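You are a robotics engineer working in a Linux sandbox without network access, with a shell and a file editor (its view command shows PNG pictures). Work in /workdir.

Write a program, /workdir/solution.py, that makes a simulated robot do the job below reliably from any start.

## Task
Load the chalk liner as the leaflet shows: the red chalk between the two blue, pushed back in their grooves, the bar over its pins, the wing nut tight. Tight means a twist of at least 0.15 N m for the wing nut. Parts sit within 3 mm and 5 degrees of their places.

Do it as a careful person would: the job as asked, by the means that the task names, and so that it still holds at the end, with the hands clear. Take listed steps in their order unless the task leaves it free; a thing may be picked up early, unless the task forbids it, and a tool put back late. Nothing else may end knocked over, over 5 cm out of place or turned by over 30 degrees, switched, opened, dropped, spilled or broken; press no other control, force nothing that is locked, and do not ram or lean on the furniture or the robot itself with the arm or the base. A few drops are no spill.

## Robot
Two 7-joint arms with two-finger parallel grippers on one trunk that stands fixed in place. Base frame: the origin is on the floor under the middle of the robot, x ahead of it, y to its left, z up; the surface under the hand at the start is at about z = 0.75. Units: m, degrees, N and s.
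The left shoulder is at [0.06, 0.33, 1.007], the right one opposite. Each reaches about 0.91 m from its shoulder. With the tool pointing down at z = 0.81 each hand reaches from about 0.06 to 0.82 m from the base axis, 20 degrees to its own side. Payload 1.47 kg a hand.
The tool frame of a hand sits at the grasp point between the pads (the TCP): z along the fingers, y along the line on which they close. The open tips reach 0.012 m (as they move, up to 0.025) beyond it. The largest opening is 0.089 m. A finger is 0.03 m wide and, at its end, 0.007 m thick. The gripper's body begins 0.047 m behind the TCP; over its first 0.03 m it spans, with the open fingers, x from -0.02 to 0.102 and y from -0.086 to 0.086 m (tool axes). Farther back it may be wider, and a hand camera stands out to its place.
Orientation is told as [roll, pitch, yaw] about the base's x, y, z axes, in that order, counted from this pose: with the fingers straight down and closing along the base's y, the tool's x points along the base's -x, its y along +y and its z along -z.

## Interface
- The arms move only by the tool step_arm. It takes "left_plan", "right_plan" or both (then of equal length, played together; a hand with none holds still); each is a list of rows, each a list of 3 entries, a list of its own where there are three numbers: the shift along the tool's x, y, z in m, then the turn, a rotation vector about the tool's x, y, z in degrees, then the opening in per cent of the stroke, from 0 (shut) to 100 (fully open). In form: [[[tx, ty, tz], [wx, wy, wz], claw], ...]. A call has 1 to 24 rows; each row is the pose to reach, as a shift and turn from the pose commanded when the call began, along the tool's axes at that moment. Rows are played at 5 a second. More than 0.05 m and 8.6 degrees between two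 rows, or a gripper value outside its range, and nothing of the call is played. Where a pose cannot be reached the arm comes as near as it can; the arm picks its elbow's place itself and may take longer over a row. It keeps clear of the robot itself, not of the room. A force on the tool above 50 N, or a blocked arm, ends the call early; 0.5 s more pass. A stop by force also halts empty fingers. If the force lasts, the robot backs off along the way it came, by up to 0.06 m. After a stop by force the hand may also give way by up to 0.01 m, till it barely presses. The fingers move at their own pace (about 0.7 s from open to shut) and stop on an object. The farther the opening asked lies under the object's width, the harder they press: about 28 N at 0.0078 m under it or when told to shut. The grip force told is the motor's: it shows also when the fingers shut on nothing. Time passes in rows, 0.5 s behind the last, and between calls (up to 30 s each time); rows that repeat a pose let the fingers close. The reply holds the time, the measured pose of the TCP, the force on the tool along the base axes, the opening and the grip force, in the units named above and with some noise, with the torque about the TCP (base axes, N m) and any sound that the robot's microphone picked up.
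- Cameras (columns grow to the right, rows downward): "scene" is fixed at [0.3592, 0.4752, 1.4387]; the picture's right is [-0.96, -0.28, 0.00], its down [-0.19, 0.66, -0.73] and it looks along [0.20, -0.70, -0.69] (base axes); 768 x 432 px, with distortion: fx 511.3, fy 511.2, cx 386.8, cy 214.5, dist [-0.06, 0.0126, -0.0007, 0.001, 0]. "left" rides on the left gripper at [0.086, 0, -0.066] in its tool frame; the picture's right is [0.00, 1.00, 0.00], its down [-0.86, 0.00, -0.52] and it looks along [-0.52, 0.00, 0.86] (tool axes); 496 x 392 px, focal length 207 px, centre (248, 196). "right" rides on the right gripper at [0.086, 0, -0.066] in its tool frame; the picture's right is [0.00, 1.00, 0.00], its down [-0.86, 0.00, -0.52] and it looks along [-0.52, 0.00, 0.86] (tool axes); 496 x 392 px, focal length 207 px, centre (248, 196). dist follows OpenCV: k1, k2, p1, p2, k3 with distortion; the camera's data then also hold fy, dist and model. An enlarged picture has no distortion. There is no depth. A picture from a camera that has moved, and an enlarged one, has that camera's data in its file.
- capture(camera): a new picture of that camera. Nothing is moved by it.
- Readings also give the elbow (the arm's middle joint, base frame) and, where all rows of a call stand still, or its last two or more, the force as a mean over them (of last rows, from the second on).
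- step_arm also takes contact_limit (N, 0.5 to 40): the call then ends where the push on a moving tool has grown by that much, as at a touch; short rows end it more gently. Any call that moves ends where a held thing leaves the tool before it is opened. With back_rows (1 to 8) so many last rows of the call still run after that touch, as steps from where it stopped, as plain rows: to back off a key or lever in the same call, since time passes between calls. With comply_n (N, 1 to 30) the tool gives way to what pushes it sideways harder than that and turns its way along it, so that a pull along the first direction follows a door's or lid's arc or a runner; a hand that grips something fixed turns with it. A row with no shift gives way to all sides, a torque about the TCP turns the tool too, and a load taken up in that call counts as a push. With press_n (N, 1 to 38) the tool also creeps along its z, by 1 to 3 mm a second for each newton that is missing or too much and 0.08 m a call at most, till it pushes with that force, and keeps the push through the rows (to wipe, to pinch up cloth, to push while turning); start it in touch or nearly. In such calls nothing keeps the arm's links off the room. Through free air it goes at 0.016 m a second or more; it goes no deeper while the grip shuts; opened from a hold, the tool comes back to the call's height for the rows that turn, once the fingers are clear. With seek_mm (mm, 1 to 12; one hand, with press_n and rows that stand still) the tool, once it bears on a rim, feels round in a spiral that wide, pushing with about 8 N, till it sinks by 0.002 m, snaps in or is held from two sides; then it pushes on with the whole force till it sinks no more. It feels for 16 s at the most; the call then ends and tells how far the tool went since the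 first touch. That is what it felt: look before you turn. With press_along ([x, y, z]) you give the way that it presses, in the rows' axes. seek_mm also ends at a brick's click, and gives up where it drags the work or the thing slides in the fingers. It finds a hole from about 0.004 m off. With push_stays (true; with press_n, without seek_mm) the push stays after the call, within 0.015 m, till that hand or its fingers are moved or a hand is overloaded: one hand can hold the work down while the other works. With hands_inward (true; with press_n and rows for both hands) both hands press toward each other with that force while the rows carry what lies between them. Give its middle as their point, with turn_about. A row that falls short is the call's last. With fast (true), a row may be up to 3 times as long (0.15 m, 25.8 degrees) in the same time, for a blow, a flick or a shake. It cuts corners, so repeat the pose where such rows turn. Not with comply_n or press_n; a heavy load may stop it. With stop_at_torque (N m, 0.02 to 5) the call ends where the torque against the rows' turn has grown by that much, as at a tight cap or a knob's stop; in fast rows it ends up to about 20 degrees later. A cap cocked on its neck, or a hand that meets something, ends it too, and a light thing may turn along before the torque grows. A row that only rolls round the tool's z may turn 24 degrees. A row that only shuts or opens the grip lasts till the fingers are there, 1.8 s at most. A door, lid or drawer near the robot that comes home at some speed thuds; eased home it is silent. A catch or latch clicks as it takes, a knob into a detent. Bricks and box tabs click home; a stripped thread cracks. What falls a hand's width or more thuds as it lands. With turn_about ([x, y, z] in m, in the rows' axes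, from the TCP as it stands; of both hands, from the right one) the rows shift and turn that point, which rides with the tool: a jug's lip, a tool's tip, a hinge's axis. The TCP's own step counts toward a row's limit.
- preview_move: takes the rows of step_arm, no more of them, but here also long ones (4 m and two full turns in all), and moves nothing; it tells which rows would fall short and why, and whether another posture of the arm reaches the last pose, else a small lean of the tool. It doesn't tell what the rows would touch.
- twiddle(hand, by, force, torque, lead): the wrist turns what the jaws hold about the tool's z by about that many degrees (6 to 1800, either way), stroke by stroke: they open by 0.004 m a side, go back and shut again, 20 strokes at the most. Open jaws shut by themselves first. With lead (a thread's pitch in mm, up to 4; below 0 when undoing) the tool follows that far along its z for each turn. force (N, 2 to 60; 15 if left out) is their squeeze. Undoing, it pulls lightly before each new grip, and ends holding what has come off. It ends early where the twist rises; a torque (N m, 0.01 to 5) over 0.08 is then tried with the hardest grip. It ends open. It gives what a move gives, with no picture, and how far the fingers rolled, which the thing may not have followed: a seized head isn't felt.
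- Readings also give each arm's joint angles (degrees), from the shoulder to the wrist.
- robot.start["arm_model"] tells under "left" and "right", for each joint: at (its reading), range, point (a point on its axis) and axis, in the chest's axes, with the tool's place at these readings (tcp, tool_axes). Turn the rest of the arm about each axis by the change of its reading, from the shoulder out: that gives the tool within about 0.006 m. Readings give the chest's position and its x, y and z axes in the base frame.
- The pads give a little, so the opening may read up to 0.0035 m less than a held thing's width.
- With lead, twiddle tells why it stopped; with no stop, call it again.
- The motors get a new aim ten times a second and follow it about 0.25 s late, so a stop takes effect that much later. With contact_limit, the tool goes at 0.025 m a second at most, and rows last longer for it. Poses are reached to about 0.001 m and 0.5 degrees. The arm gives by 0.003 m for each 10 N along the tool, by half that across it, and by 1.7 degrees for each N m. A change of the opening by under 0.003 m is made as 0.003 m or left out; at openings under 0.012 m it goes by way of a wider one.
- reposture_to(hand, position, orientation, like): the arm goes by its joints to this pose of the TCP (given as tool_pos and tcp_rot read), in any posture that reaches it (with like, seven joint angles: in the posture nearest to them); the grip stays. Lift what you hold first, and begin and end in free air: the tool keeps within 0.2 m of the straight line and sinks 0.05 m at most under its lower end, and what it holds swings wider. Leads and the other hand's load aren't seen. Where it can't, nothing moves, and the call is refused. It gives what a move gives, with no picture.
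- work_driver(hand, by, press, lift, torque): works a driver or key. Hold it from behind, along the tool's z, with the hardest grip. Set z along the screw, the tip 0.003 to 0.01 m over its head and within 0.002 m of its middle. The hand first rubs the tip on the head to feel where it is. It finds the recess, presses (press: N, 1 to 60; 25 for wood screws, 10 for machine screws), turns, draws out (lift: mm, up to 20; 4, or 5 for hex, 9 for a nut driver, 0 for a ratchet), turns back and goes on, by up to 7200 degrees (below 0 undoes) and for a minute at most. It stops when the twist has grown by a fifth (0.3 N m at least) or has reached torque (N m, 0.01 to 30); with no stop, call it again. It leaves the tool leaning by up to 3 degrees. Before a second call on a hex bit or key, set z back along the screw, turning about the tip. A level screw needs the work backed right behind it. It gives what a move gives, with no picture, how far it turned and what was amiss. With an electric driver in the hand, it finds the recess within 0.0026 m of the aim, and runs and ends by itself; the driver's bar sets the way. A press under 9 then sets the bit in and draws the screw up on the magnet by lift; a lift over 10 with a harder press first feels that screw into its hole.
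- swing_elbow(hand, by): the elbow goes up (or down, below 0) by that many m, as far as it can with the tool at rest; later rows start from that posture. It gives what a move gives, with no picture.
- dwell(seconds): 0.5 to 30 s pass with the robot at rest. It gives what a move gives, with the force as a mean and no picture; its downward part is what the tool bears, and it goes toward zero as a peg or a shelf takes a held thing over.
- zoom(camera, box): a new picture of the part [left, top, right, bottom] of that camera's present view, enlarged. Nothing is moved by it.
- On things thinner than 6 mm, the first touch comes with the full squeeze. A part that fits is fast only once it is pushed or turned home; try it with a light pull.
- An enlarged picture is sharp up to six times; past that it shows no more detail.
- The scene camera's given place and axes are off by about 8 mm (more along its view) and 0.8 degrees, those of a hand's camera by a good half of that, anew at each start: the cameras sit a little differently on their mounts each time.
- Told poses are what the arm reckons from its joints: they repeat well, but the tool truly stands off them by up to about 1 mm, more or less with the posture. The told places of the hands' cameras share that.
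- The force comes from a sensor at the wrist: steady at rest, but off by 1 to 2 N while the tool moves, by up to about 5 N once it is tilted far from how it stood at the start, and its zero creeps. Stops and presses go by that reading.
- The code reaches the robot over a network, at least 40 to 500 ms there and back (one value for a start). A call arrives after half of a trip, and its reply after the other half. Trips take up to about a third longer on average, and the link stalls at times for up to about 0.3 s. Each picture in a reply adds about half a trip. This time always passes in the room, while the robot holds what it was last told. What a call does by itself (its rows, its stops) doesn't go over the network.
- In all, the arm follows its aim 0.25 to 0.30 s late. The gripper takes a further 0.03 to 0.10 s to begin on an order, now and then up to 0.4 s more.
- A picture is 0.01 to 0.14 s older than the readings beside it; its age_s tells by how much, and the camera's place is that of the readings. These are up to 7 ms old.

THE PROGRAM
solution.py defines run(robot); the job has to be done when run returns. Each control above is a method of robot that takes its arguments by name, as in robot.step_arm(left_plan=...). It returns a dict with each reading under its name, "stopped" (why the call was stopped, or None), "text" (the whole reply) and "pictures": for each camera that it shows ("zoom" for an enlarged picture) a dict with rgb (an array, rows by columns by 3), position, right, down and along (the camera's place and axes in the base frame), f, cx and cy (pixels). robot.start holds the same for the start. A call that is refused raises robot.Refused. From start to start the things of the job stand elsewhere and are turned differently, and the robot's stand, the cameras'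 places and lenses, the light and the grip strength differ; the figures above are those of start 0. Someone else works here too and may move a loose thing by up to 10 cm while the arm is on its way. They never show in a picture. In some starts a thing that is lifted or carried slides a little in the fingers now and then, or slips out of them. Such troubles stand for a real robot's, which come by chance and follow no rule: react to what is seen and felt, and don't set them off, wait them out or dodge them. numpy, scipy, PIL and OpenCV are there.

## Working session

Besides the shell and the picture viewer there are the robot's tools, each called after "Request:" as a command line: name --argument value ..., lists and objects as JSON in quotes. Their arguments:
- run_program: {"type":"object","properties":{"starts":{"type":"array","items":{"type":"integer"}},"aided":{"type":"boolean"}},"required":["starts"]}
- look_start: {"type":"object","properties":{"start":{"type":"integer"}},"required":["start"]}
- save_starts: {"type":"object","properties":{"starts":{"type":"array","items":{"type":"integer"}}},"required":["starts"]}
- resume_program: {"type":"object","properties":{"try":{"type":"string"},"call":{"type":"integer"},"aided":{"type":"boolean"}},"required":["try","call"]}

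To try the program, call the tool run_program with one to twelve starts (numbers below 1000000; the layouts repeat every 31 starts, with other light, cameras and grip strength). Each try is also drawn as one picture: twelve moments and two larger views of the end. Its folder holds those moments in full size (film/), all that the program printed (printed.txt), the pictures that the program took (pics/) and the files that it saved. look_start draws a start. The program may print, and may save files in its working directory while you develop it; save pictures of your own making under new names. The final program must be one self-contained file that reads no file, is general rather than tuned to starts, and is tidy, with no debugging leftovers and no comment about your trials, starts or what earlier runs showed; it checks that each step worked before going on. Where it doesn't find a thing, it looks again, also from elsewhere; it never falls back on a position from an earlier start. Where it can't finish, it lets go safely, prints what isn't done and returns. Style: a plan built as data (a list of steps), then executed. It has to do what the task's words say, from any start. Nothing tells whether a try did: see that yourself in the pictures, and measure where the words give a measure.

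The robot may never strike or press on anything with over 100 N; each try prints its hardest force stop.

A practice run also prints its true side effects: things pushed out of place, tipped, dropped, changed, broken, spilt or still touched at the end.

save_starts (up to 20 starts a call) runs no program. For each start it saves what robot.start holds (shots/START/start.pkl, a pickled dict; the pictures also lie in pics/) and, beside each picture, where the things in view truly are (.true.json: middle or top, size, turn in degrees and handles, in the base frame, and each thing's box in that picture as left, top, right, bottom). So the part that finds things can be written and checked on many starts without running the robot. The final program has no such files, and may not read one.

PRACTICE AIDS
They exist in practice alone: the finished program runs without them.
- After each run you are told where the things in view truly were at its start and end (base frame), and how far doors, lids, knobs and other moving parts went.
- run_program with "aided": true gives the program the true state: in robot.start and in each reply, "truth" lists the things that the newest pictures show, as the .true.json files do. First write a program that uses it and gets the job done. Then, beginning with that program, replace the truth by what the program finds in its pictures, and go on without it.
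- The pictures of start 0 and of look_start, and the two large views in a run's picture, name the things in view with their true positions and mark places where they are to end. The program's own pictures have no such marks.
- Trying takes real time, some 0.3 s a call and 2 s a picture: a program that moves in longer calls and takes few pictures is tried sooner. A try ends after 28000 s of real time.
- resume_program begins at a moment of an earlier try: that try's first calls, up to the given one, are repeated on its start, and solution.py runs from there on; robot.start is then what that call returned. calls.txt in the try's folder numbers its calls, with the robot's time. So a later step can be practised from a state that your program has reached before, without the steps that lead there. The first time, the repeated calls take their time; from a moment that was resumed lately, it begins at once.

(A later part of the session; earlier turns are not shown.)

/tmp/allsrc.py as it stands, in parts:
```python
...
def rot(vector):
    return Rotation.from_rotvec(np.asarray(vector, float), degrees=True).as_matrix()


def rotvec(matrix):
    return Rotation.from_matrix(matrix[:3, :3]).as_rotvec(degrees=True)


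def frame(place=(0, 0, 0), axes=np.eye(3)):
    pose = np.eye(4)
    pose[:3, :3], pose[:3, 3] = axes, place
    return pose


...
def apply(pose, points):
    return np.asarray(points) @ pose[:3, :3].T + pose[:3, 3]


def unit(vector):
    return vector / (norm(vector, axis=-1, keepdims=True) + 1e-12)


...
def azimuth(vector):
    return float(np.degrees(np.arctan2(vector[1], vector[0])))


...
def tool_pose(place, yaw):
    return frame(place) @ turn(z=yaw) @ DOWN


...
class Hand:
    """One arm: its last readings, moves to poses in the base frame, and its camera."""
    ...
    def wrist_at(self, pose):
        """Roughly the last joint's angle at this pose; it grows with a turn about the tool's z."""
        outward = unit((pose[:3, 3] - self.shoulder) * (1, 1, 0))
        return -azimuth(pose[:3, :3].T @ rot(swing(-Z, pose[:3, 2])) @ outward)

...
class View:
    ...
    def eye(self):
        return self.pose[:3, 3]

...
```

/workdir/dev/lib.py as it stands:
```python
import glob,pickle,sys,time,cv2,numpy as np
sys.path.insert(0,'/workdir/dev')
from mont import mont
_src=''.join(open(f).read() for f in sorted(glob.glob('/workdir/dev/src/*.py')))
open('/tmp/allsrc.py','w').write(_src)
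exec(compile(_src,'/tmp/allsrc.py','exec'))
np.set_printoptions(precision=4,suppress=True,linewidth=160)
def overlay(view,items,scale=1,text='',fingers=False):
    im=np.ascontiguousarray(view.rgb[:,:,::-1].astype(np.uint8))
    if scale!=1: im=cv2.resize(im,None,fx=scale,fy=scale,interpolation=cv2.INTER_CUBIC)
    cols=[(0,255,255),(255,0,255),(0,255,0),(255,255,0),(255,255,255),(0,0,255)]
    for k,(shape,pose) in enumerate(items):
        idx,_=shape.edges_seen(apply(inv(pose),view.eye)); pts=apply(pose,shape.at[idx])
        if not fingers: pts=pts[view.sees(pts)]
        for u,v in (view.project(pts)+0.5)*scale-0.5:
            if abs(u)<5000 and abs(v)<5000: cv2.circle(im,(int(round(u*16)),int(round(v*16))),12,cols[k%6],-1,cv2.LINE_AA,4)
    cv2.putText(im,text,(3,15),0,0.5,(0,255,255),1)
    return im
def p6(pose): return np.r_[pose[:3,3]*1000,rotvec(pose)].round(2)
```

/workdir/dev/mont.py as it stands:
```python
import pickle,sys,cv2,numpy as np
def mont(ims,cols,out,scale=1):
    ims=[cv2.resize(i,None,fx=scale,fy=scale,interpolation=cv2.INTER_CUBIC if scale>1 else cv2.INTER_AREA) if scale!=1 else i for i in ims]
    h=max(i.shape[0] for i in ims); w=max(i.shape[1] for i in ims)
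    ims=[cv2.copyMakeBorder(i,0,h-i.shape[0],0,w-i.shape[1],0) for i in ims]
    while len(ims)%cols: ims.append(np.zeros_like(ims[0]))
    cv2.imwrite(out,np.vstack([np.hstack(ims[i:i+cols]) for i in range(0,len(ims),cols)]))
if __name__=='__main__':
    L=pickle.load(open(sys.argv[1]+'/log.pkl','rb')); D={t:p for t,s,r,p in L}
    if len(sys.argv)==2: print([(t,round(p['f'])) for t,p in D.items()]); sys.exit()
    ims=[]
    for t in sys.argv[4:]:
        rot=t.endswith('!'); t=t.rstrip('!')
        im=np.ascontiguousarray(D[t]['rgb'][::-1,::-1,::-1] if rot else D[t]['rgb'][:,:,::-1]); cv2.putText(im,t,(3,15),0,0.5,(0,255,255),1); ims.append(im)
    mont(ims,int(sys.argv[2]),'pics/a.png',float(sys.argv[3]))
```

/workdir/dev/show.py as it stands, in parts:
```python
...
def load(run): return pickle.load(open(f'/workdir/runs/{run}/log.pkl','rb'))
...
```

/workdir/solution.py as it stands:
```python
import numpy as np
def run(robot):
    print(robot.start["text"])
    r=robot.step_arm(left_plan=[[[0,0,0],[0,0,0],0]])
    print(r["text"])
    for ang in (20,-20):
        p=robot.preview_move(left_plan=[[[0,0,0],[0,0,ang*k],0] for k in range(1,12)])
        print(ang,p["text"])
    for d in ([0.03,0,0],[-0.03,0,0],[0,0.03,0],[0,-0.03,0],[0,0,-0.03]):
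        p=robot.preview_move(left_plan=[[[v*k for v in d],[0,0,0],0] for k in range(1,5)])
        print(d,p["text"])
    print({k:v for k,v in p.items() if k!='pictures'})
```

Request:
resume_program --try "016_start0" --call 172 --aided true

```text
start 0: the program ran to its end; ended at 238 s after 8 calls; force stops 0; side effects: liner nut is still touched; picture: runs/017_start0/film.png
truly, at the start (base frame, m): blue chalk middle [0.576, -0.285, 0.775], turned -90.0 degrees; red chalk middle [0.531, -0.285, 0.775], turned -90.0 degrees; blue chalk middle [0.621, -0.285, 0.775], turned -90.0 degrees; clamp bar middle [0.57, 0.12, 0.774], turned 180.0 degrees; wing nut middle [0.665, 0.12, 0.771], turned -90.0 degrees; liner holder middle [0.575, -0.058, 0.781], turned 180.0 degrees; liner parts board middle [0.595, -0.08, 0.764], turned -90.0 degrees
truly, at the end (base frame, m): blue chalk middle [0.541, -0.138, 0.778], turned 90.0 degrees; red chalk middle [0.575, -0.138, 0.778], turned 90.0 degrees; blue chalk middle [0.61, -0.138, 0.778], turned 90.0 degrees; clamp bar middle [0.576, -0.098, 0.787], turned 180.0 degrees; wing nut middle [0.593, -0.045, 0.809], turned 53.0 degrees; liner holder middle [0.575, -0.058, 0.781], turned -180.0 degrees; liner parts board middle [0.595, -0.08, 0.764], turned -90.0 degrees; liner leaflet middle [0.821, -0.067, 0.883], turned -90.0 degrees; stationery drawer middle [0.364, 0.0, 0.637], slid to 0.0 (shut 0.0, open 0.27); index card middle [0.66, 0.32, 0.751], turned -87.0 degrees; rubber stamp middle [0.76, 0.33, 0.789], turned -85.0 degrees; pay envelope middle [1.018, 0.002, 0.804], turned 2.0 degrees; card box middle [1.018, 0.0, 0.792], turned -87.0 degrees
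truly, parts that move: stationery drawer slides from 0 (shut) to 270 (open) mm: 0 at the start, 0 to 0 on the way, 0 at the end; white-clipped folder cover turns from 0 (shut) to 182 (open) degrees: -0 at the start, -0 to -0 on the way, -0 at the end; manila folder cover turns from 0 (shut) to 182 (open) degrees: -0 at the start, -0 to -0 on the way, -0 at the end; navy folder cover turns from 0 (shut) to 182 (open) degrees: -0 at the start, -0 to -0 on the way, -0 at the end
[0, 0, -0.03] left hand would fall short: row 1, 2, 3, 4 (row 1: joint 1 at its end (1 is at the shoulder); short by 0.02 m and 0.0 degrees; another posture of the arm reaches the last pose)
{'stopped': None, 'text': 'left hand would fall short: row 1, 2, 3, 4 (row 1: joint 1 at its end (1 is at the shoulder); short by 0.02 m and 0.0 degrees; another posture of the arm reaches the last pose)', 'left hand would fall short': 'row 1, 2, 3, 4 (row 1: joint 1 at its end (1 is at the shoulder); short by 0.02 m and 0.0 degrees; another posture of the arm reaches the last pose)', 'truth': [{'name': 'blue chalk', 'centre': [0.541, -0.138, 0.778], 'size': [0.08, 0.01, 0.01], 'yaw': 90.0, 'tilt': 9, 'foot_top_z': [0.773, 0.784]}, {'name': 'red chalk', 'centre': [0.575, -0.138, 0.778], 'size': [0.08, 0.01, 0.01], 'yaw': 90.0, 'tilt': 9, 'foot_top_z': [0.773, 0.784]}, {'name': 'blue chalk', 'centre': [0.61, -0.138, 0.778], 'size': [0.08, 0.01, 0.01], 'yaw': 90.0, 'tilt': 8, 'foot_top_z': [0.773, 0.784]}, {'name': 'clamp bar', 'centre': [0.576, -0.098, 0.787], 'size': [0.1, 0.045, 0.008], 'yaw': 180.0, 'tilt': 0, 'foot_top_z': [0.783, 0.792]}, {'name': 'wing nut', 'centre': [0.593, -0.045, 0.809], 'size': [0.035, 0.012, 0.018], 'yaw': 53.0, 'tilt': 1, 'foot_top_z': [0.8, 0.818]}, {'name': 'liner holder', 'centre':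 [0.575, -0.058, 0.781], 'size': [0.1, 0.175, 0.036], 'yaw': -180.0, 'tilt': 0, 'foot_top_z': [0.763, 0.799]}, {'name': 'liner parts board', 'centre': [0.595, -0.08, 0.764], 'size': [0.54, 0.22, 0.028], 'yaw': -90.0, 'tilt': 0, 'foot_top_z': [0.75, 0.778]}, {'name': 'liner leaflet', 'centre': [0.821, -0.067, 0.883], 'size': [0.42, 0.193, 0.265], 'yaw': -90.0, 'tilt': 0, 'foot_top_z': [0.75, 1.015]}, {'name': 'stationery drawer', 'centre': [0.364, 0.0, 0.637], 'handles': [[0.195, 0.0, 0.659]], 'moves': 'slides', 'axis': [-1.0, 0.0, 0.0], 'now': 0.0, 'shut_open': [0.0, 0.27]}, {'name': 'index card', 'centre': [0.66, 0.32, 0.751], 'size': [0.127, 0.076, 0.002], 'yaw': -87.0, 'tilt': 0, 'foot_top_z': [0.749, 0.753]}, {'name': 'rubber stamp', 'centre': [0.76, 0.33, 0.789], 'size': [0.062, 0.032, 0.078], 'yaw': -85.0, 'tilt': 0, 'foot_top_z': [0.75, 0.828], 'handles': [[0.76, 0.33, 0.811]]}, {'name': 'pay envelope', 'centre': [1.018, 0.002, 0.804], 'size': [0.108, 0.17, 0.005], 'yaw': 2.0, 'tilt': 0, 'foot_top_z': [0.801, 0.806]}, {'name': 'card box', 'centre': [1.018, 0.0, 0.792], 'size': [0.19, 0.125, 0.085], 'yaw': -87.0, 'tilt': 0, 'foot_top_z': [0.75, 0.835]}]}
```

```bash
cd /workdir; cut -c1-400 runs/017_start0/printed.txt | head -60
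```

```text
time: 236.2
left_tool_pos: [0.5932, -0.0455, 0.8346]
left_tcp_rot: [-0.8, -0.4, -126.4]
left_contact_force: [-0.2, -0.2, -0.3]
left_moment: [0.03, -0.02, -0.01]
left_width: 0.0029
left_gripper_force: 25.2
left_joint angles: [175.4, -81.6, -89.3, 69.7, -81.7, 94.0, 118.9]
left_elbow: [0.3531, 0.3012, 1.05]
left hand out of reach, approached as far as the arm can: row 7 (row 7: joint 1 at its end (1 is at the shoulder); short by 0.008 m and 6.0 degrees)
right_tool_pos: [0.359, -0.4493, 1.007]
right_tcp_rot: [0.0, 0.0, -90.2]
right_contact_force: [-0.4, -0.3, -0.1]
right_moment: [0.03, -0.05, 0.0]
right_width: 0.0888
right_gripper_force: 0.0
right_joint angles: [54.1, -60.8, -50.5, 134.7, -42.4, 92.9, -69.1]
right_elbow: [-0.0479, -0.5479, 1.179]
left joints allow a turn about the tool's z of: [290.0, -50.0]
chest position: [-0.0, -0.0, 1.0071]
chest axes: [[1.0, 0.0, 0.0], [0.0, 1.0, 0.0], [0.0, 0.0, 1.0]]
time: 237.1
left_tool_pos: [0.5933, -0.0456, 0.835]
left_tcp_rot: [-0.7, -0.4, -126.5]
left_contact_force: [-0.3, -0.2, 0.1]
left_mean force: [-0.27, -0.14, -0.12]
left_moment: [0.03, -0.03, -0.01]
left_width: 0.0029
left_gripper_force: 24.9
left_joint angles: [175.4, -81.5, -89.4, 69.7, -81.5, 93.9, 118.8]
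left_elbow: [0.3529, 0.301, 1.0511]
right_tool_pos: [0.359, -0.4493, 1.0071]
right_tcp_rot: [0.0, 0.0, -90.2]
right_contact_force: [-0.2, -0.2, 0.0]
right_mean force: [-0.24, -0.21, -0.07]
right_moment: [0.03, -0.02, 0.0]
right_width: 0.0888
right_gripper_force: 0.1
right_joint angles: [54.1, -60.8, -50.5, 134.7, -42.4, 92.9, -69.1]
right_elbow: [-0.0479, -0.5479, 1.179]
left joints allow a turn about the tool's z of: [290.0, -50.0]
chest position: [-0.0, -0.0, 1.0071]
chest axes: [[1.0, 0.0, 0.0], [0.0, 1.0, 0.0], [0.0, 0.0, 1.0]]
20 every row is in reach
-20 left hand would fall short: row 3, 4, 5, 6, 7, 8, 9, 10, 11 (row 3: joint 1, 7 at its end (1 is at the shoulder); short by 0.001 m and 3.0 degrees; another posture of the arm reaches the last pose)
[0.03, 0, 0] every row is in reach
[-0.03, 0, 0] left hand would fall short: row 1, 2, 3, 4 (row 1: joint 1 at its end (1 is at the shoulder); short by 0.028 m and 0.0 degrees; another posture of the arm reaches the last pose)
[0, 0.03, 0] left hand would fall short: row 1, 2, 3, 4 (row 1: joint 1 at its end (1 is at the shoulder); short by 0.03 m and 0.0 degrees; no clear posture reaches the last pose from here; it does with the tool turned by [-18.0, -24.0, 0.0] degrees about the base axes)
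[0, -0.03, 0] every row is in reach
[0, 0, -0.03] left hand would fall short: row 1, 2, 3, 4 (row 1: joint 1 at its end (1 is at the shoulder); short by 0.02 m and 0.0 degrees; another posture of the arm reaches the last pose)
{'stopped': None, 'text': 'left hand would fall short: row 1, 2, 3, 4 (row 1: joint 1 at its end (1 is at the shoulder); short by 0.02 m and 0.0 degrees; another posture of the arm reaches the last pose)', 'left hand would fall short': 'row 1, 2, 3, 4 (row 1: joint 1 at its end (1 is at the shoulder); short by 0.02 m and 0.0 degrees; another posture of the arm reaches the last pose)', 'truth': [{'
```

```bash
cd /workdir; cat > dev/t_ik.py <<'EOF'
import sys; sys.path.insert(0,'/workdir/dev')
from lib import *
s=pickle.load(open('shots/0/start.pkl','rb'))
def fk(side,q):
    m=s['arm_model'][side]; T=np.eye(4); pts=[]
    for a,p,q0,qi in zip(m['axis'],m['point'],m['at'],q):
        p=np.array(p); pts.append(apply(T,p)); T=T@frame(p,rot(unit(np.array(a))*(qi-q0)))@frame(-p)
    c=frame(s['chest position'])
    return c@T@frame(m['tcp'],np.array(m['tool_axes']).T),apply(c,np.array(pts))
def swivel(side,pts):
    S,E,W=pts[0],pts[3],pts[4]; d=unit(W-S); e=E-S; e=e-d*(e@d); up=unit(Z-d*d[2]); out=np.cross(up,d)*(1 if side=='left' else -1)
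    return np.degrees(np.arctan2(e@out,e@up))
def ik(side,goal,sw,q0):
    def f(q):
        T,pts=fk(side,q); return np.r_[(T[:3,3]-goal[:3,3])*1000,rotvec(inv(goal)@T)*5,swivel(side,pts)-sw]
    r=least_squares(f,q0); return r.x,r.cost
if __name__=='__main__':
  class R: start=s
  h=Hand(R,'left')
  for sw in (0,20,35,50):
    print('swivel',sw)
    for place in ((0.36,0.45,1.007),(0.40,0.6,0.95),(0.55,-0.08,0.93),(0.68,0.07,0.93),(0.42,0.15,0.78),(0.42,-0.1,0.78),(0.6,-0.1,0.8),(0.66,0.12,0.8),(0.75,0.2,0.8)):
        g=tool_pose(place,azimuth(np.array(place)-h.shoulder)); q,c=ik('left',g,sw,[-10,40,30,90,0,90,0])
        print(place,q.round(0),'%.2f'%c,'wrist_at',round(h.wrist_at(g)),'meas',round(-q[6]))
EOF
python3 dev/t_ik.py
```

```text
swivel 0
(0.36, 0.45, 1.007) [ -22.  -30.   -0.  138.   -0.   72. -180.] 0.00 wrist_at 180 meas 180
(0.4, 0.6, 0.95) [-219.    6.  180.  126.    0.   60. -180.] 0.00 wrist_at -180 meas 180
(0.55, -0.08, 0.93) [ 40.  36.   0.  73.  -0.  71. 180.] 0.00 wrist_at -180 meas -180
(0.68, 0.07, 0.93) [ 23.  45.   0.  57.  -0.  77. 180.] 0.00 wrist_at -180 meas -180
(0.42, 0.15, 0.78) [ 26.   8.   0. 143.  -0.  29. 180.] 0.00 wrist_at -180 meas -180
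(0.42, -0.1, 0.78) [ 50.  32.   0. 106.  -0.  42. 180.] 0.00 wrist_at 180 meas -180
(0.6, -0.1, 0.8) [ 39.  56.   0.  60.  -0.  64. 180.] 0.00 wrist_at -180 meas -180
(0.66, 0.12, 0.8) [  19.   43.    0.   83.   -0.   54. -180.] 0.00 wrist_at -180 meas 180
(0.75, 0.2, 0.8) [  11.   60.    0.   53.   -0.   67. -180.] 0.00 wrist_at 180 meas 180
swivel 20
(0.36, 0.45, 1.007) [  10.  -34.  -26.  138.  -15.   74. -166.] 0.00 wrist_at 180 meas 166
(0.4, 0.6, 0.95) [-322.  -19.  289.  125.  -20.   63. -164.] 0.00 wrist_at -180 meas 164
(0.55, -0.08, 0.93) [ 19.  39.  31.  73. -20.  73. 191.] 0.00 wrist_at -180 meas -191
(0.68, 0.07, 0.93) [  9.  48.  26.  57. -20.  79. 188.] 0.00 wrist_at -180 meas -188
(0.42, 0.15, 0.78) [-222.  -22.  246.  141.  -36.   35.  206.] 0.00 wrist_at -180 meas -206
(0.42, -0.1, 0.78) [ 19.  37.  34. 105. -28.  46. 198.] 0.00 wrist_at 180 meas -198
(0.6, -0.1, 0.8) [ 26.  58.  24.  59. -22.  66. 189.] 0.00 wrist_at -180 meas -189
(0.66, 0.12, 0.8) [  -1.   47.   28.   83.  -24.   57. -167.] 0.00 wrist_at -180 meas 167
(0.75, 0.2, 0.8) [  -0.   62.   23.   52.  -21.   69. -172.] 0.00 wrist_at 180 meas 172
swivel 35
(0.36, 0.45, 1.007) [  28.  -41.  -39.  137.  -25.   78. -156.] 0.00 wrist_at 180 meas 156
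(0.4, 0.6, 0.95) [-133.   32.  104.  124.  -33.   68. -154.] 0.00 wrist_at -180 meas 154
(0.55, -0.08, 0.93) [  9.  46.  50.  72. -34.  78. 197.] 0.00 wrist_at -180 meas -197
(0.68, 0.07, 0.93) [  1.  52.  44.  56. -34.  83. 194.] 0.00 wrist_at -180 meas -194
(0.42, 0.15, 0.78) [-231.  -36.  256.  139.  -54.   45.  218.] 0.00 wrist_at -180 meas -218
(0.42, -0.1, 0.78) [  6.  46.  52. 104. -45.  54. 208.] 0.00 wrist_at 180 meas -208
(0.6, -0.1, 0.8) [ 18.  63.  40.  58. -37.  70. 195.] 0.00 wrist_at -180 meas -195
(0.66, 0.12, 0.8) [ -12.   53.   46.   81.  -40.   62. -159.] 0.00 wrist_at -180 meas 159
(0.75, 0.2, 0.8) [  -7.   66.   39.   51.  -37.   73. -167.] 0.00 wrist_at 180 meas 167
swivel 50
(0.36, 0.45, 1.007) [  42.  -50.  -47.  136.  -34.   85. -146.] 0.00 wrist_at 180 meas 146
(0.4, 0.6, 0.95) [-307.  -45.  284.  123.  -45.   76. -145.] 0.00 wrist_at -180 meas 145
(0.55, -0.08, 0.93) [  3.  54.  66.  70. -48.  84. 203.] 0.00 wrist_at -180 meas -203
(0.68, 0.07, 0.93) [ -4.  58.  60.  55. -48.  88. 198.] 0.00 wrist_at -180 meas -198
(0.42, 0.15, 0.78) [-55.  51.  81. 137. -66.  57. 225.] 0.00 wrist_at -180 meas -225
(0.42, -0.1, 0.78) [ -2.  57.  66. 102. -59.  63. 215.] 0.00 wrist_at 180 meas -215
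(0.6, -0.1, 0.8) [ 13.  69.  55.  57. -52.  76. 200.] 0.00 wrist_at -180 meas -200
(0.66, 0.12, 0.8) [ -19.   62.   60.   80.  -55.   70. -153.] 0.00 wrist_at -180 meas 153
(0.75, 0.2, 0.8) [ -11.   71.   54.   50.  -52.   78. -163.] 0.00 wrist_at 180 meas 163
```

```bash
cd /workdir; ls shots/0 shots/0/pics; python3 - <<'EOF'
import json,glob,collections
import numpy as np
D=collections.defaultdict(list)
for s in range(31):
    seen={}
    for f in glob.glob(f'shots/{s}/pics/*.true.json'):
        j=json.load(open(f))
        for t in (j if isinstance(j,list) else j.get('things',j)):
            if 'foot_top_z' in t: seen[(t['name'],tuple(t['centre']))]=t
    for t in seen.values(): D[t['name']].append([*t['centre'][:2],t['foot_top_z'][1],max(t['size'][:2])])
for k,v in D.items():
    v=np.array(v); print(k,len(v),v.min(0),v.max(0))
EOF
```

```text
shots/0:
pics
start.pkl

shots/0/pics:
000_left.json
000_left.png
000_left.true.json
000_right.json
000_right.png
000_right.true.json
000_scene.json
000_scene.png
000_scene.true.json
blue chalk 62 [ 0.576 -0.335  0.781  0.08 ] [ 0.771 -0.135  0.781  0.08 ]
red chalk 31 [ 0.531 -0.335  0.781  0.08 ] [ 0.681 -0.135  0.781  0.08 ]
clamp bar 31 [0.57  0.07  0.778 0.1  ] [0.72  0.27  0.778 0.1  ]
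wing nut 31 [0.658 0.058 0.774 0.035] [0.825 0.27  0.779 0.035]
liner holder 22 [ 0.575 -0.108  0.799  0.175] [0.675 0.092 0.799 0.175]
liner parts board 19 [ 0.595 -0.13   0.778  0.54 ] [0.695 0.07  0.778 0.54 ]
index card 7 [0.66  0.27  0.753 0.127] [0.71  0.37  0.753 0.127]
liner leaflet 1 [ 0.868 -0.078  1.015  0.42 ] [ 0.868 -0.078  1.015  0.42 ]
rubber stamp 1 [0.81  0.33  0.828 0.062] [0.81  0.33  0.828 0.062]
```

View /workdir/runs/016_start0/film.png

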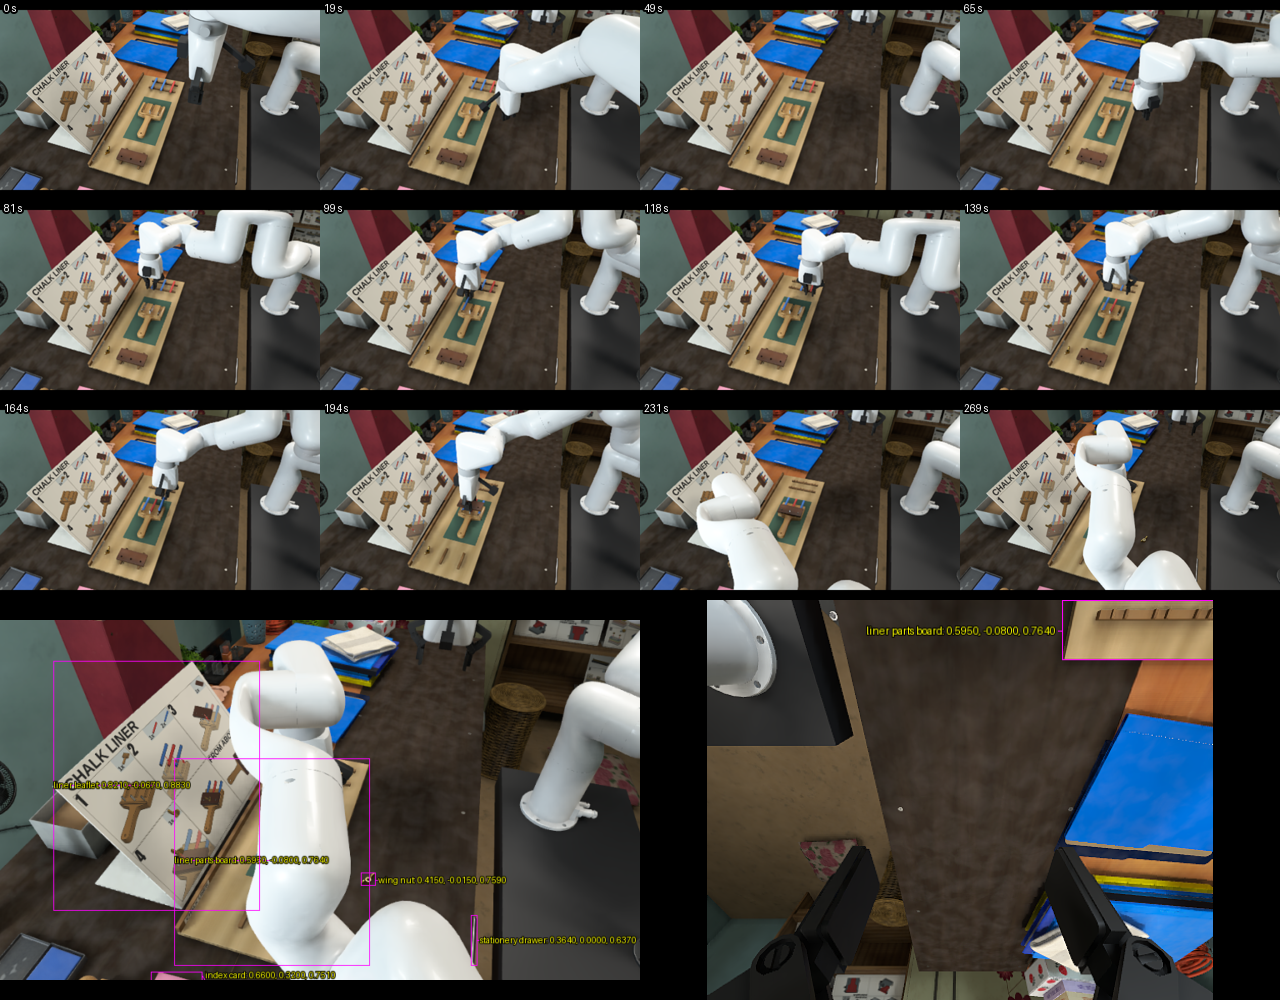

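```bash
cd /workdir; cat > /tmp/x.py <<'EOF'

_r=Hand.read
def read(self,reply):
    _r(self,reply); self.q=np.array(reply[self.side+'_joint angles']); self.elbow=np.array(reply[self.side+'_elbow']); self.text=reply['text']; self.t=reply['time']
Hand.read=read
def st(h,name):
    W=h.place-0.247*h.pose[:3,2]; d=unit(W-h.shoulder); e=h.elbow-h.shoulder; e=e-d*(e@d); up=unit(Z-d*d[2]); out=np.cross(up,d)*-h.sense
    print('%5.1f'%h.t,h.side,name,h.place.round(3),h.q.round(0),'sw %.0f'%np.degrees(np.arctan2(e@out,e@up)),'wr %.0f at %.0f'%(h.wrist,h.wrist_at(h.pose)),[l for l in h.text.split('\n') if 'reach' in l or 'short' in l],flush=True)
def run(robot):
    np.set_printoptions(suppress=True,linewidth=200)
    for side in ('left','right'):
        h=Hand(robot,side); st(h,'start'); s=-h.sense
        rest=tool_pose(h.shoulder+(0.40,0.16*s,-0.01),90*s)
        e=Rotation.from_matrix((rest@inv(DOWN))[:3,:3]).as_euler('xyz',degrees=True)
        try:
            r=robot.reposture_to(hand=side,position=[float(v) for v in rest[:3,3]],orientation=[float(v) for v in e],like=[-85,45,85,115,-40,75,-60])
            h.read(r); st(h,'reposture'); print(r['text'])
        except robot.Refused as x: print('refused',x)
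        for rep in range(2):
            for p,w in (((0.55,-0.08,0.93),-100),((0.55,-0.08,0.93),130),((0.42,-0.08,0.83),90),((0.42,0.15,0.83),0),((0.66,0.12,0.85),90),((0.6,-0.1,0.86),-130),((0.6,-0.1,0.86),130),((0.6,-0.1,0.86),-130),((0.75,0.25,0.86),0),((0.42,0.15,0.83),-90)):
                p=np.array(p)*(1,s,1); g=tool_pose(p,azimuth(p-h.shoulder)+180-w)
                try: h.go(g,8*MM)
                except Setback as x: print(x)
                st(h,'go')
            h.go(rest,10*MM); st(h,'rest')
EOF
cat dev/src/*.py /tmp/x.py > solution.py
```

```text
(no output)
```

Request:
run_program --starts '[0]' --aided true

```text
start 0: the program ran to its end; ended at 222 s after 62 calls; force stops 0; side effects: none; picture: runs/018_start0/film.png
truly, at the start (base frame, m): blue chalk middle [0.576, -0.285, 0.775], turned -90.0 degrees; red chalk middle [0.531, -0.285, 0.775], turned -90.0 degrees; blue chalk middle [0.621, -0.285, 0.775], turned -90.0 degrees; clamp bar middle [0.57, 0.12, 0.774], turned 180.0 degrees; wing nut middle [0.665, 0.12, 0.771], turned -90.0 degrees; liner holder middle [0.575, -0.058, 0.781], turned 180.0 degrees; liner parts board middle [0.595, -0.08, 0.764], turned -90.0 degrees
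truly, at the end (base frame, m): blue chalk middle [0.576, -0.285, 0.775], turned -90.0 degrees; red chalk middle [0.531, -0.285, 0.775], turned -90.0 degrees; blue chalk middle [0.621, -0.285, 0.775], turned -90.0 degrees; clamp bar middle [0.57, 0.12, 0.774], turned 180.0 degrees; wing nut middle [0.665, 0.12, 0.771], turned -90.0 degrees; index card middle [0.66, 0.32, 0.751], turned -87.0 degrees; manila folder cover middle [0.726, -0.57, 0.759], turned to -0.0 degrees (shut 0.0, open 182.0); white-clipped folder cover middle [0.739, -0.558, 0.766], turned to -0.0 degrees (shut 0.0, open 182.0); white-clipped folder middle [0.745, -0.545, 0.763], turned -98.0 degrees; navy folder middle [0.732, -0.585, 0.752], turned -97.0 degrees; navy folder cover middle [0.727, -0.598, 0.754], turned to -0.0 degrees (shut 0.0, open 182.0); rubber stamp middle [0.76, 0.33, 0.789], turned -85.0 degrees
truly, parts that move: stationery drawer slides from 0 (shut) to 270 (open) mm: 0 at the start, 0 to 0 on the way, 0 at the end; cleaner spray trigger turns from 0 (shut) to 20 (open) degrees: -0 at the start, -0 to -0 on the way, -0 at the end; manila folder cover turns from 0 (shut) to 182 (open) degrees: -0 at the start, -0 to -0 on the way, -0 at the end; white-clipped folder cover turns from 0 (shut) to 182 (open) degrees: -0 at the start, -0 to -0 on the way, -0 at the end; navy folder cover turns from 0 (shut) to 182 (open) degrees: -0 at the start, -0 to -0 on the way, -0 at the end
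rot: [0.0, 0.1, -89.9]
right_contact_force: [-0.2, -0.1, -0.1]
right_moment: [0.0, -0.02, 0.01]
right_width: 0.0888
right_gripper_force: 0.0
right_joint angles: [-107.3, 52.3, 111.1, 117.1, -47.5, 88.5, -73.6]
right_elbow: [0.0412, -0.5551, 1.2009]
chest position: [-0.0001, -0.0, 1.0071]
chest axes: [[1.0, -0.0002, 0.0], [0.0002, 1.0, 0.0], [0.0, 0.0, 1.0]]
118.8 right go [0.552 0.079 0.929] [  2.  56.  69.  69. -51.  86. -76.] sw 54 wr -76 at -100 []
126.7 right go [0.549 0.08  0.93 ] [ 18.  40.  34.  72. -22.  74. 142.] sw 23 wr 142 at 130 []
128.8 right go [0.42 0.08 0.83] [  8.  32.  46. 108. -30.  52. 110.] sw 24 wr 110 at 90 []
131.5 right go [ 0.421 -0.15   0.83 ] [-61.  17.  87. 140. -25.  42.  18.] sw 18 wr 18 at -0 []
134.7 right go [ 0.66 -0.12  0.85] [ -5.  44.  34.  80. -26.  64. 104.] sw 25 wr 104 at 90 []
142.1 right go [0.6   0.1   0.859] [  13.   67.   62.   52.  -55.   84. -111.] sw 57 wr -111 at -130 []
150.0 right go [0.6   0.1   0.861] [ 22.  57.  35.  55. -30.  75. 142.] sw 31 wr 142 at 130 []
157.9 right go [0.6  0.1  0.86] [  12.   67.   63.   53.  -56.   84. -110.] sw 58 wr -110 at -130 []
162.8 right go [ 0.749 -0.251  0.861] [-13.  61.  44.  52. -39.  78.  15.] sw 40 wr 15 at 0 []
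166.3 right go [ 0.419 -0.151  0.832] [-62.  40.  91. 138. -51.  56. -53.] sw 42 wr -53 at -90 []
168.9 right rest [ 0.461 -0.489  0.997] [-108.   50.  111.  117.  -46.   87.  -75.] sw 55 wr -75 at -112 []
172.6 right go [0.551 0.08  0.928] [  4.  55.  66.  69. -49.  85. -77.] sw 51 wr -77 at -100 []
179.8 right go [0.55 0.08 0.93] [ 18.  40.  33.  73. -21.  74. 142.] sw 22 wr 142 at 130 []
181.8 right go [0.42 0.08 0.83] [  9.  32.  44. 108. -28.  51. 109.] sw 24 wr 109 at 90 []
184.4 right go [ 0.42  -0.15   0.829] [-58.   7.  84. 141. -11.  38.   9.] sw 8 wr 9 at 0 []
187.7 right go [ 0.66  -0.119  0.849] [ -3.  44.  32.  80. -24.  63. 103.] sw 23 wr 103 at 90 []
195.0 right go [0.601 0.1   0.86 ] [  13.   68.   63.   52.  -56.   84. -110.] sw 58 wr -110 at -130 []
203.0 right go [0.6  0.1  0.86] [ 24.  56.  30.  55. -26.  74. 140.] sw 26 wr 140 at 130 []
211.0 right go [0.6  0.1  0.86] [  12.   67.   63.   54.  -56.   84. -110.] sw 57 wr -110 at -130 []
215.9 right go [ 0.751 -0.249  0.862] [-11.  61.  40.  50. -36.  79.  13.] sw 37 wr 13 at 0 []
219.3 right go [ 0.42  -0.153  0.83 ] [-62.  37.  90. 138. -49.  53. -55.] sw 38 wr -55 at -91 []
222.0 right rest [ 0.459 -0.49   0.996] [-109.   49.  110.  118.  -45.   86.  -76.] sw 53 wr -76 at -112 []
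```

```bash
cd /workdir; cut -c1-250 $(ls -d runs/* | tail -1)/printed.txt | grep -v "^right_\|^left_\|^chest"
```

```text
  0.0 left start [0.387 0.061 1.092] [  33.  -11.    6.  108.    1.   83. -142.] sw -1 wr 142 at 141 []
  3.6 left reposture [0.46  0.49  0.997] [-108.   52.  111.  117.  -47.   88.  -74.] sw 57 wr 74 at 112 []
time: 3.6
  8.0 left go [ 0.55  -0.081  0.928] [ 13.  44.  43.  71. -29.  77. 115.] sw 30 wr -115 at -100 []
 15.2 left go [ 0.55 -0.08  0.93] [   1.   59.   75.   69.  -56.   88. -104.] sw 59 wr 104 at 130 []
 16.8 left go [ 0.42  -0.079  0.83 ] [-10.  55.  75. 105. -58.  69. -54.] sw 55 wr 54 at 90 []
 20.5 left go [0.42 0.15 0.83] [-61.  27.  88. 139. -39.  47.  29.] sw 29 wr -29 at -0 []
 23.5 left go [0.66  0.119 0.85 ] [-21.  61.  67.  78. -55.  77. -63.] sw 56 wr 63 at 90 []
 30.1 left go [ 0.6  -0.1   0.86] [ 21.  58.  37.  54. -32.  76. 143.] sw 33 wr -143 at -130 []
 38.1 left go [ 0.6   -0.101  0.859] [  12.   69.   66.   52.  -59.   86. -110.] sw 61 wr 110 at 130 []
 46.0 left go [ 0.6   -0.101  0.86 ] [ 21.  58.  36.  55. -31.  75. 142.] sw 32 wr -142 at -130 []
 49.5 left go [0.75  0.251 0.86 ] [-14.  62.  47.  51. -41.  80.  15.] sw 43 wr -15 at 0 []
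 52.1 left go [0.42 0.15 0.83] [-49.   2.  75. 142.  -2.  38.  92.] sw 2 wr -92 at -90 []
 56.8 left rest [0.46  0.49  0.999] [ -37.   -9.   14.  121.    3.   67. -114.] sw -2 wr 114 at 112 []
 61.2 left go [ 0.551 -0.08   0.926] [ 18.  41.  33.  71. -22.  74. 111.] sw 23 wr -111 at -100 []
 68.4 left go [ 0.55  -0.079  0.93 ] [   2.   55.   69.   70.  -50.   85. -106.] sw 53 wr 106 at 130 []
 70.2 left go [ 0.42 -0.08  0.83] [ -7.  48.  68. 106. -50.  63. -58.] sw 46 wr 58 at 90 []
 74.0 left go [0.42 0.15 0.83] [-61.  12.  87. 141. -20.  40.  15.] sw 13 wr -15 at 0 []
 76.8 left go [0.66 0.12 0.85] [-18.  56.  59.  78. -48.  72. -66.] sw 48 wr 66 at 90 []
 83.3 left go [ 0.601 -0.099  0.859] [ 26.  55.  24.  55. -21.  73. 138.] sw 22 wr -138 at -130 []
 91.4 left go [ 0.599 -0.1    0.86 ] [  14.   66.   60.   53.  -53.   83. -111.] sw 55 wr 111 at 130 []
 99.4 left go [ 0.6  -0.1   0.86] [ 26.  55.  25.  55. -21.  73. 138.] sw 22 wr -138 at -130 []
102.8 left go [0.75  0.25  0.861] [-11.  60.  38.  52. -33.  77.  12.] sw 35 wr -12 at 0 []
105.2 left go [0.42  0.149 0.829] [-24.   1.  50. 142.  -2.  37.  92.] sw 1 wr -92 at -90 []
109.9 left rest [0.463 0.49  0.995] [ -26.   -8.    4.  120.    1.   68. -112.] sw -1 wr 112 at 112 []
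  0.0 right start [ 0.379 -0.264  1.112] [  74.  -43.  -39.  118.  -26.   97. -140.] sw 40 wr -140 at -168 []
114.3 right reposture [ 0.46  -0.49   0.997] [-107.   52.  111.  117.  -48.   88.  -74.] sw 57 wr -74 at -112 []
time: 114.3
118.8 right go [0.552 0.079 0.929] [  2.  56.  69.  69. -51.  86. -76.] sw 54 wr -76 at -100 []
126.7 right go [0.549 0.08  0.93 ] [ 18.  40.  34.  72. -22.  74. 142.] sw 23 wr 142 at 130 []
128.8 right go [0.42 0.08 0.83] [  8.  32.  46. 108. -30.  52. 110.] sw 24 wr 110 at 90 []
131.5 right go [ 0.421 -0.15   0.83 ] [-61.  17.  87. 140. -25.  42.  18.] sw 18 wr 18 at -0 []
134.7 right go [ 0.66 -0.12  0.85] [ -5.  44.  34.  80. -26.  64. 104.] sw 25 wr 104 at 90 []
142.1 right go [0.6   0.1   0.859] [  13.   67.   62.   52.  -55.   84. -111.] sw 57 wr -111 at -130 []
150.0 right go [0.6   0.1   0.861] [ 22.  57.  35.  55. -30.  75. 142.] sw 31 wr 142 at 130 []
157.9 right go [0.6  0.1  0.86] [  12.   67.   63.   53.  -56.   84. -110.] sw 58 wr -110 at -130 []
162.8 right go [ 0.749 -0.251  0.861] [-13.  61.  44.  52. -39.  78.  15.] sw 40 wr 15 at 0 []
166.3 right go [ 0.419 -0.151  0.832] [-62.  40.  91. 138. -51.  56. -53.] sw 42 wr -53 at -90 []
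168.9 right rest [ 0.461 -0.489  0.997] [-108.   50.  111.  117.  -46.   87.  -75.] sw 55 wr -75 at -112 []
172.6 right go [0.551 0.08  0.928] [  4.  55.  66.  69. -49.  85. -77.] sw 51 wr -77 at -100 []
179.8 right go [0.55 0.08 0.93] [ 18.  40.  33.  73. -21.  74. 142.] sw 22 wr 142 at 130 []
181.8 right go [0.42 0.08 0.83] [  9.  32.  44. 108. -28.  51. 109.] sw 24 wr 109 at 90 []
184.4 right go [ 0.42  -0.15   0.829] [-58.   7.  84. 141. -11.  38.   9.] sw 8 wr 9 at 0 []
187.7 right go [ 0.66  -0.119  0.849] [ -3.  44.  32.  80. -24.  63. 103.] sw 23 wr 103 at 90 []
195.0 right go [0.601 0.1   0.86 ] [  13.   68.   63.   52.  -56.   84. -110.] sw 58 wr -110 at -130 []
203.0 right go [0.6  0.1  0.86] [ 24.  56.  30.  55. -26.  74. 140.] sw 26 wr 140 at 130 []
211.0 right go [0.6  0.1  0.86] [  12.   67.   63.   54.  -56.   84. -110.] sw 57 wr -110 at -130 []
215.9 right go [ 0.751 -0.249  0.862] [-11.  61.  40.  50. -36.  79.  13.] sw 37 wr 13 at 0 []
219.3 right go [ 0.42  -0.153  0.83 ] [-62.  37.  90. 138. -49.  53. -55.] sw 38 wr -55 at -91 []
222.0 right rest [ 0.459 -0.49   0.996] [-109.   49.  110.  118.  -45.   86.  -76.] sw 53 wr -76 at -112 []
```

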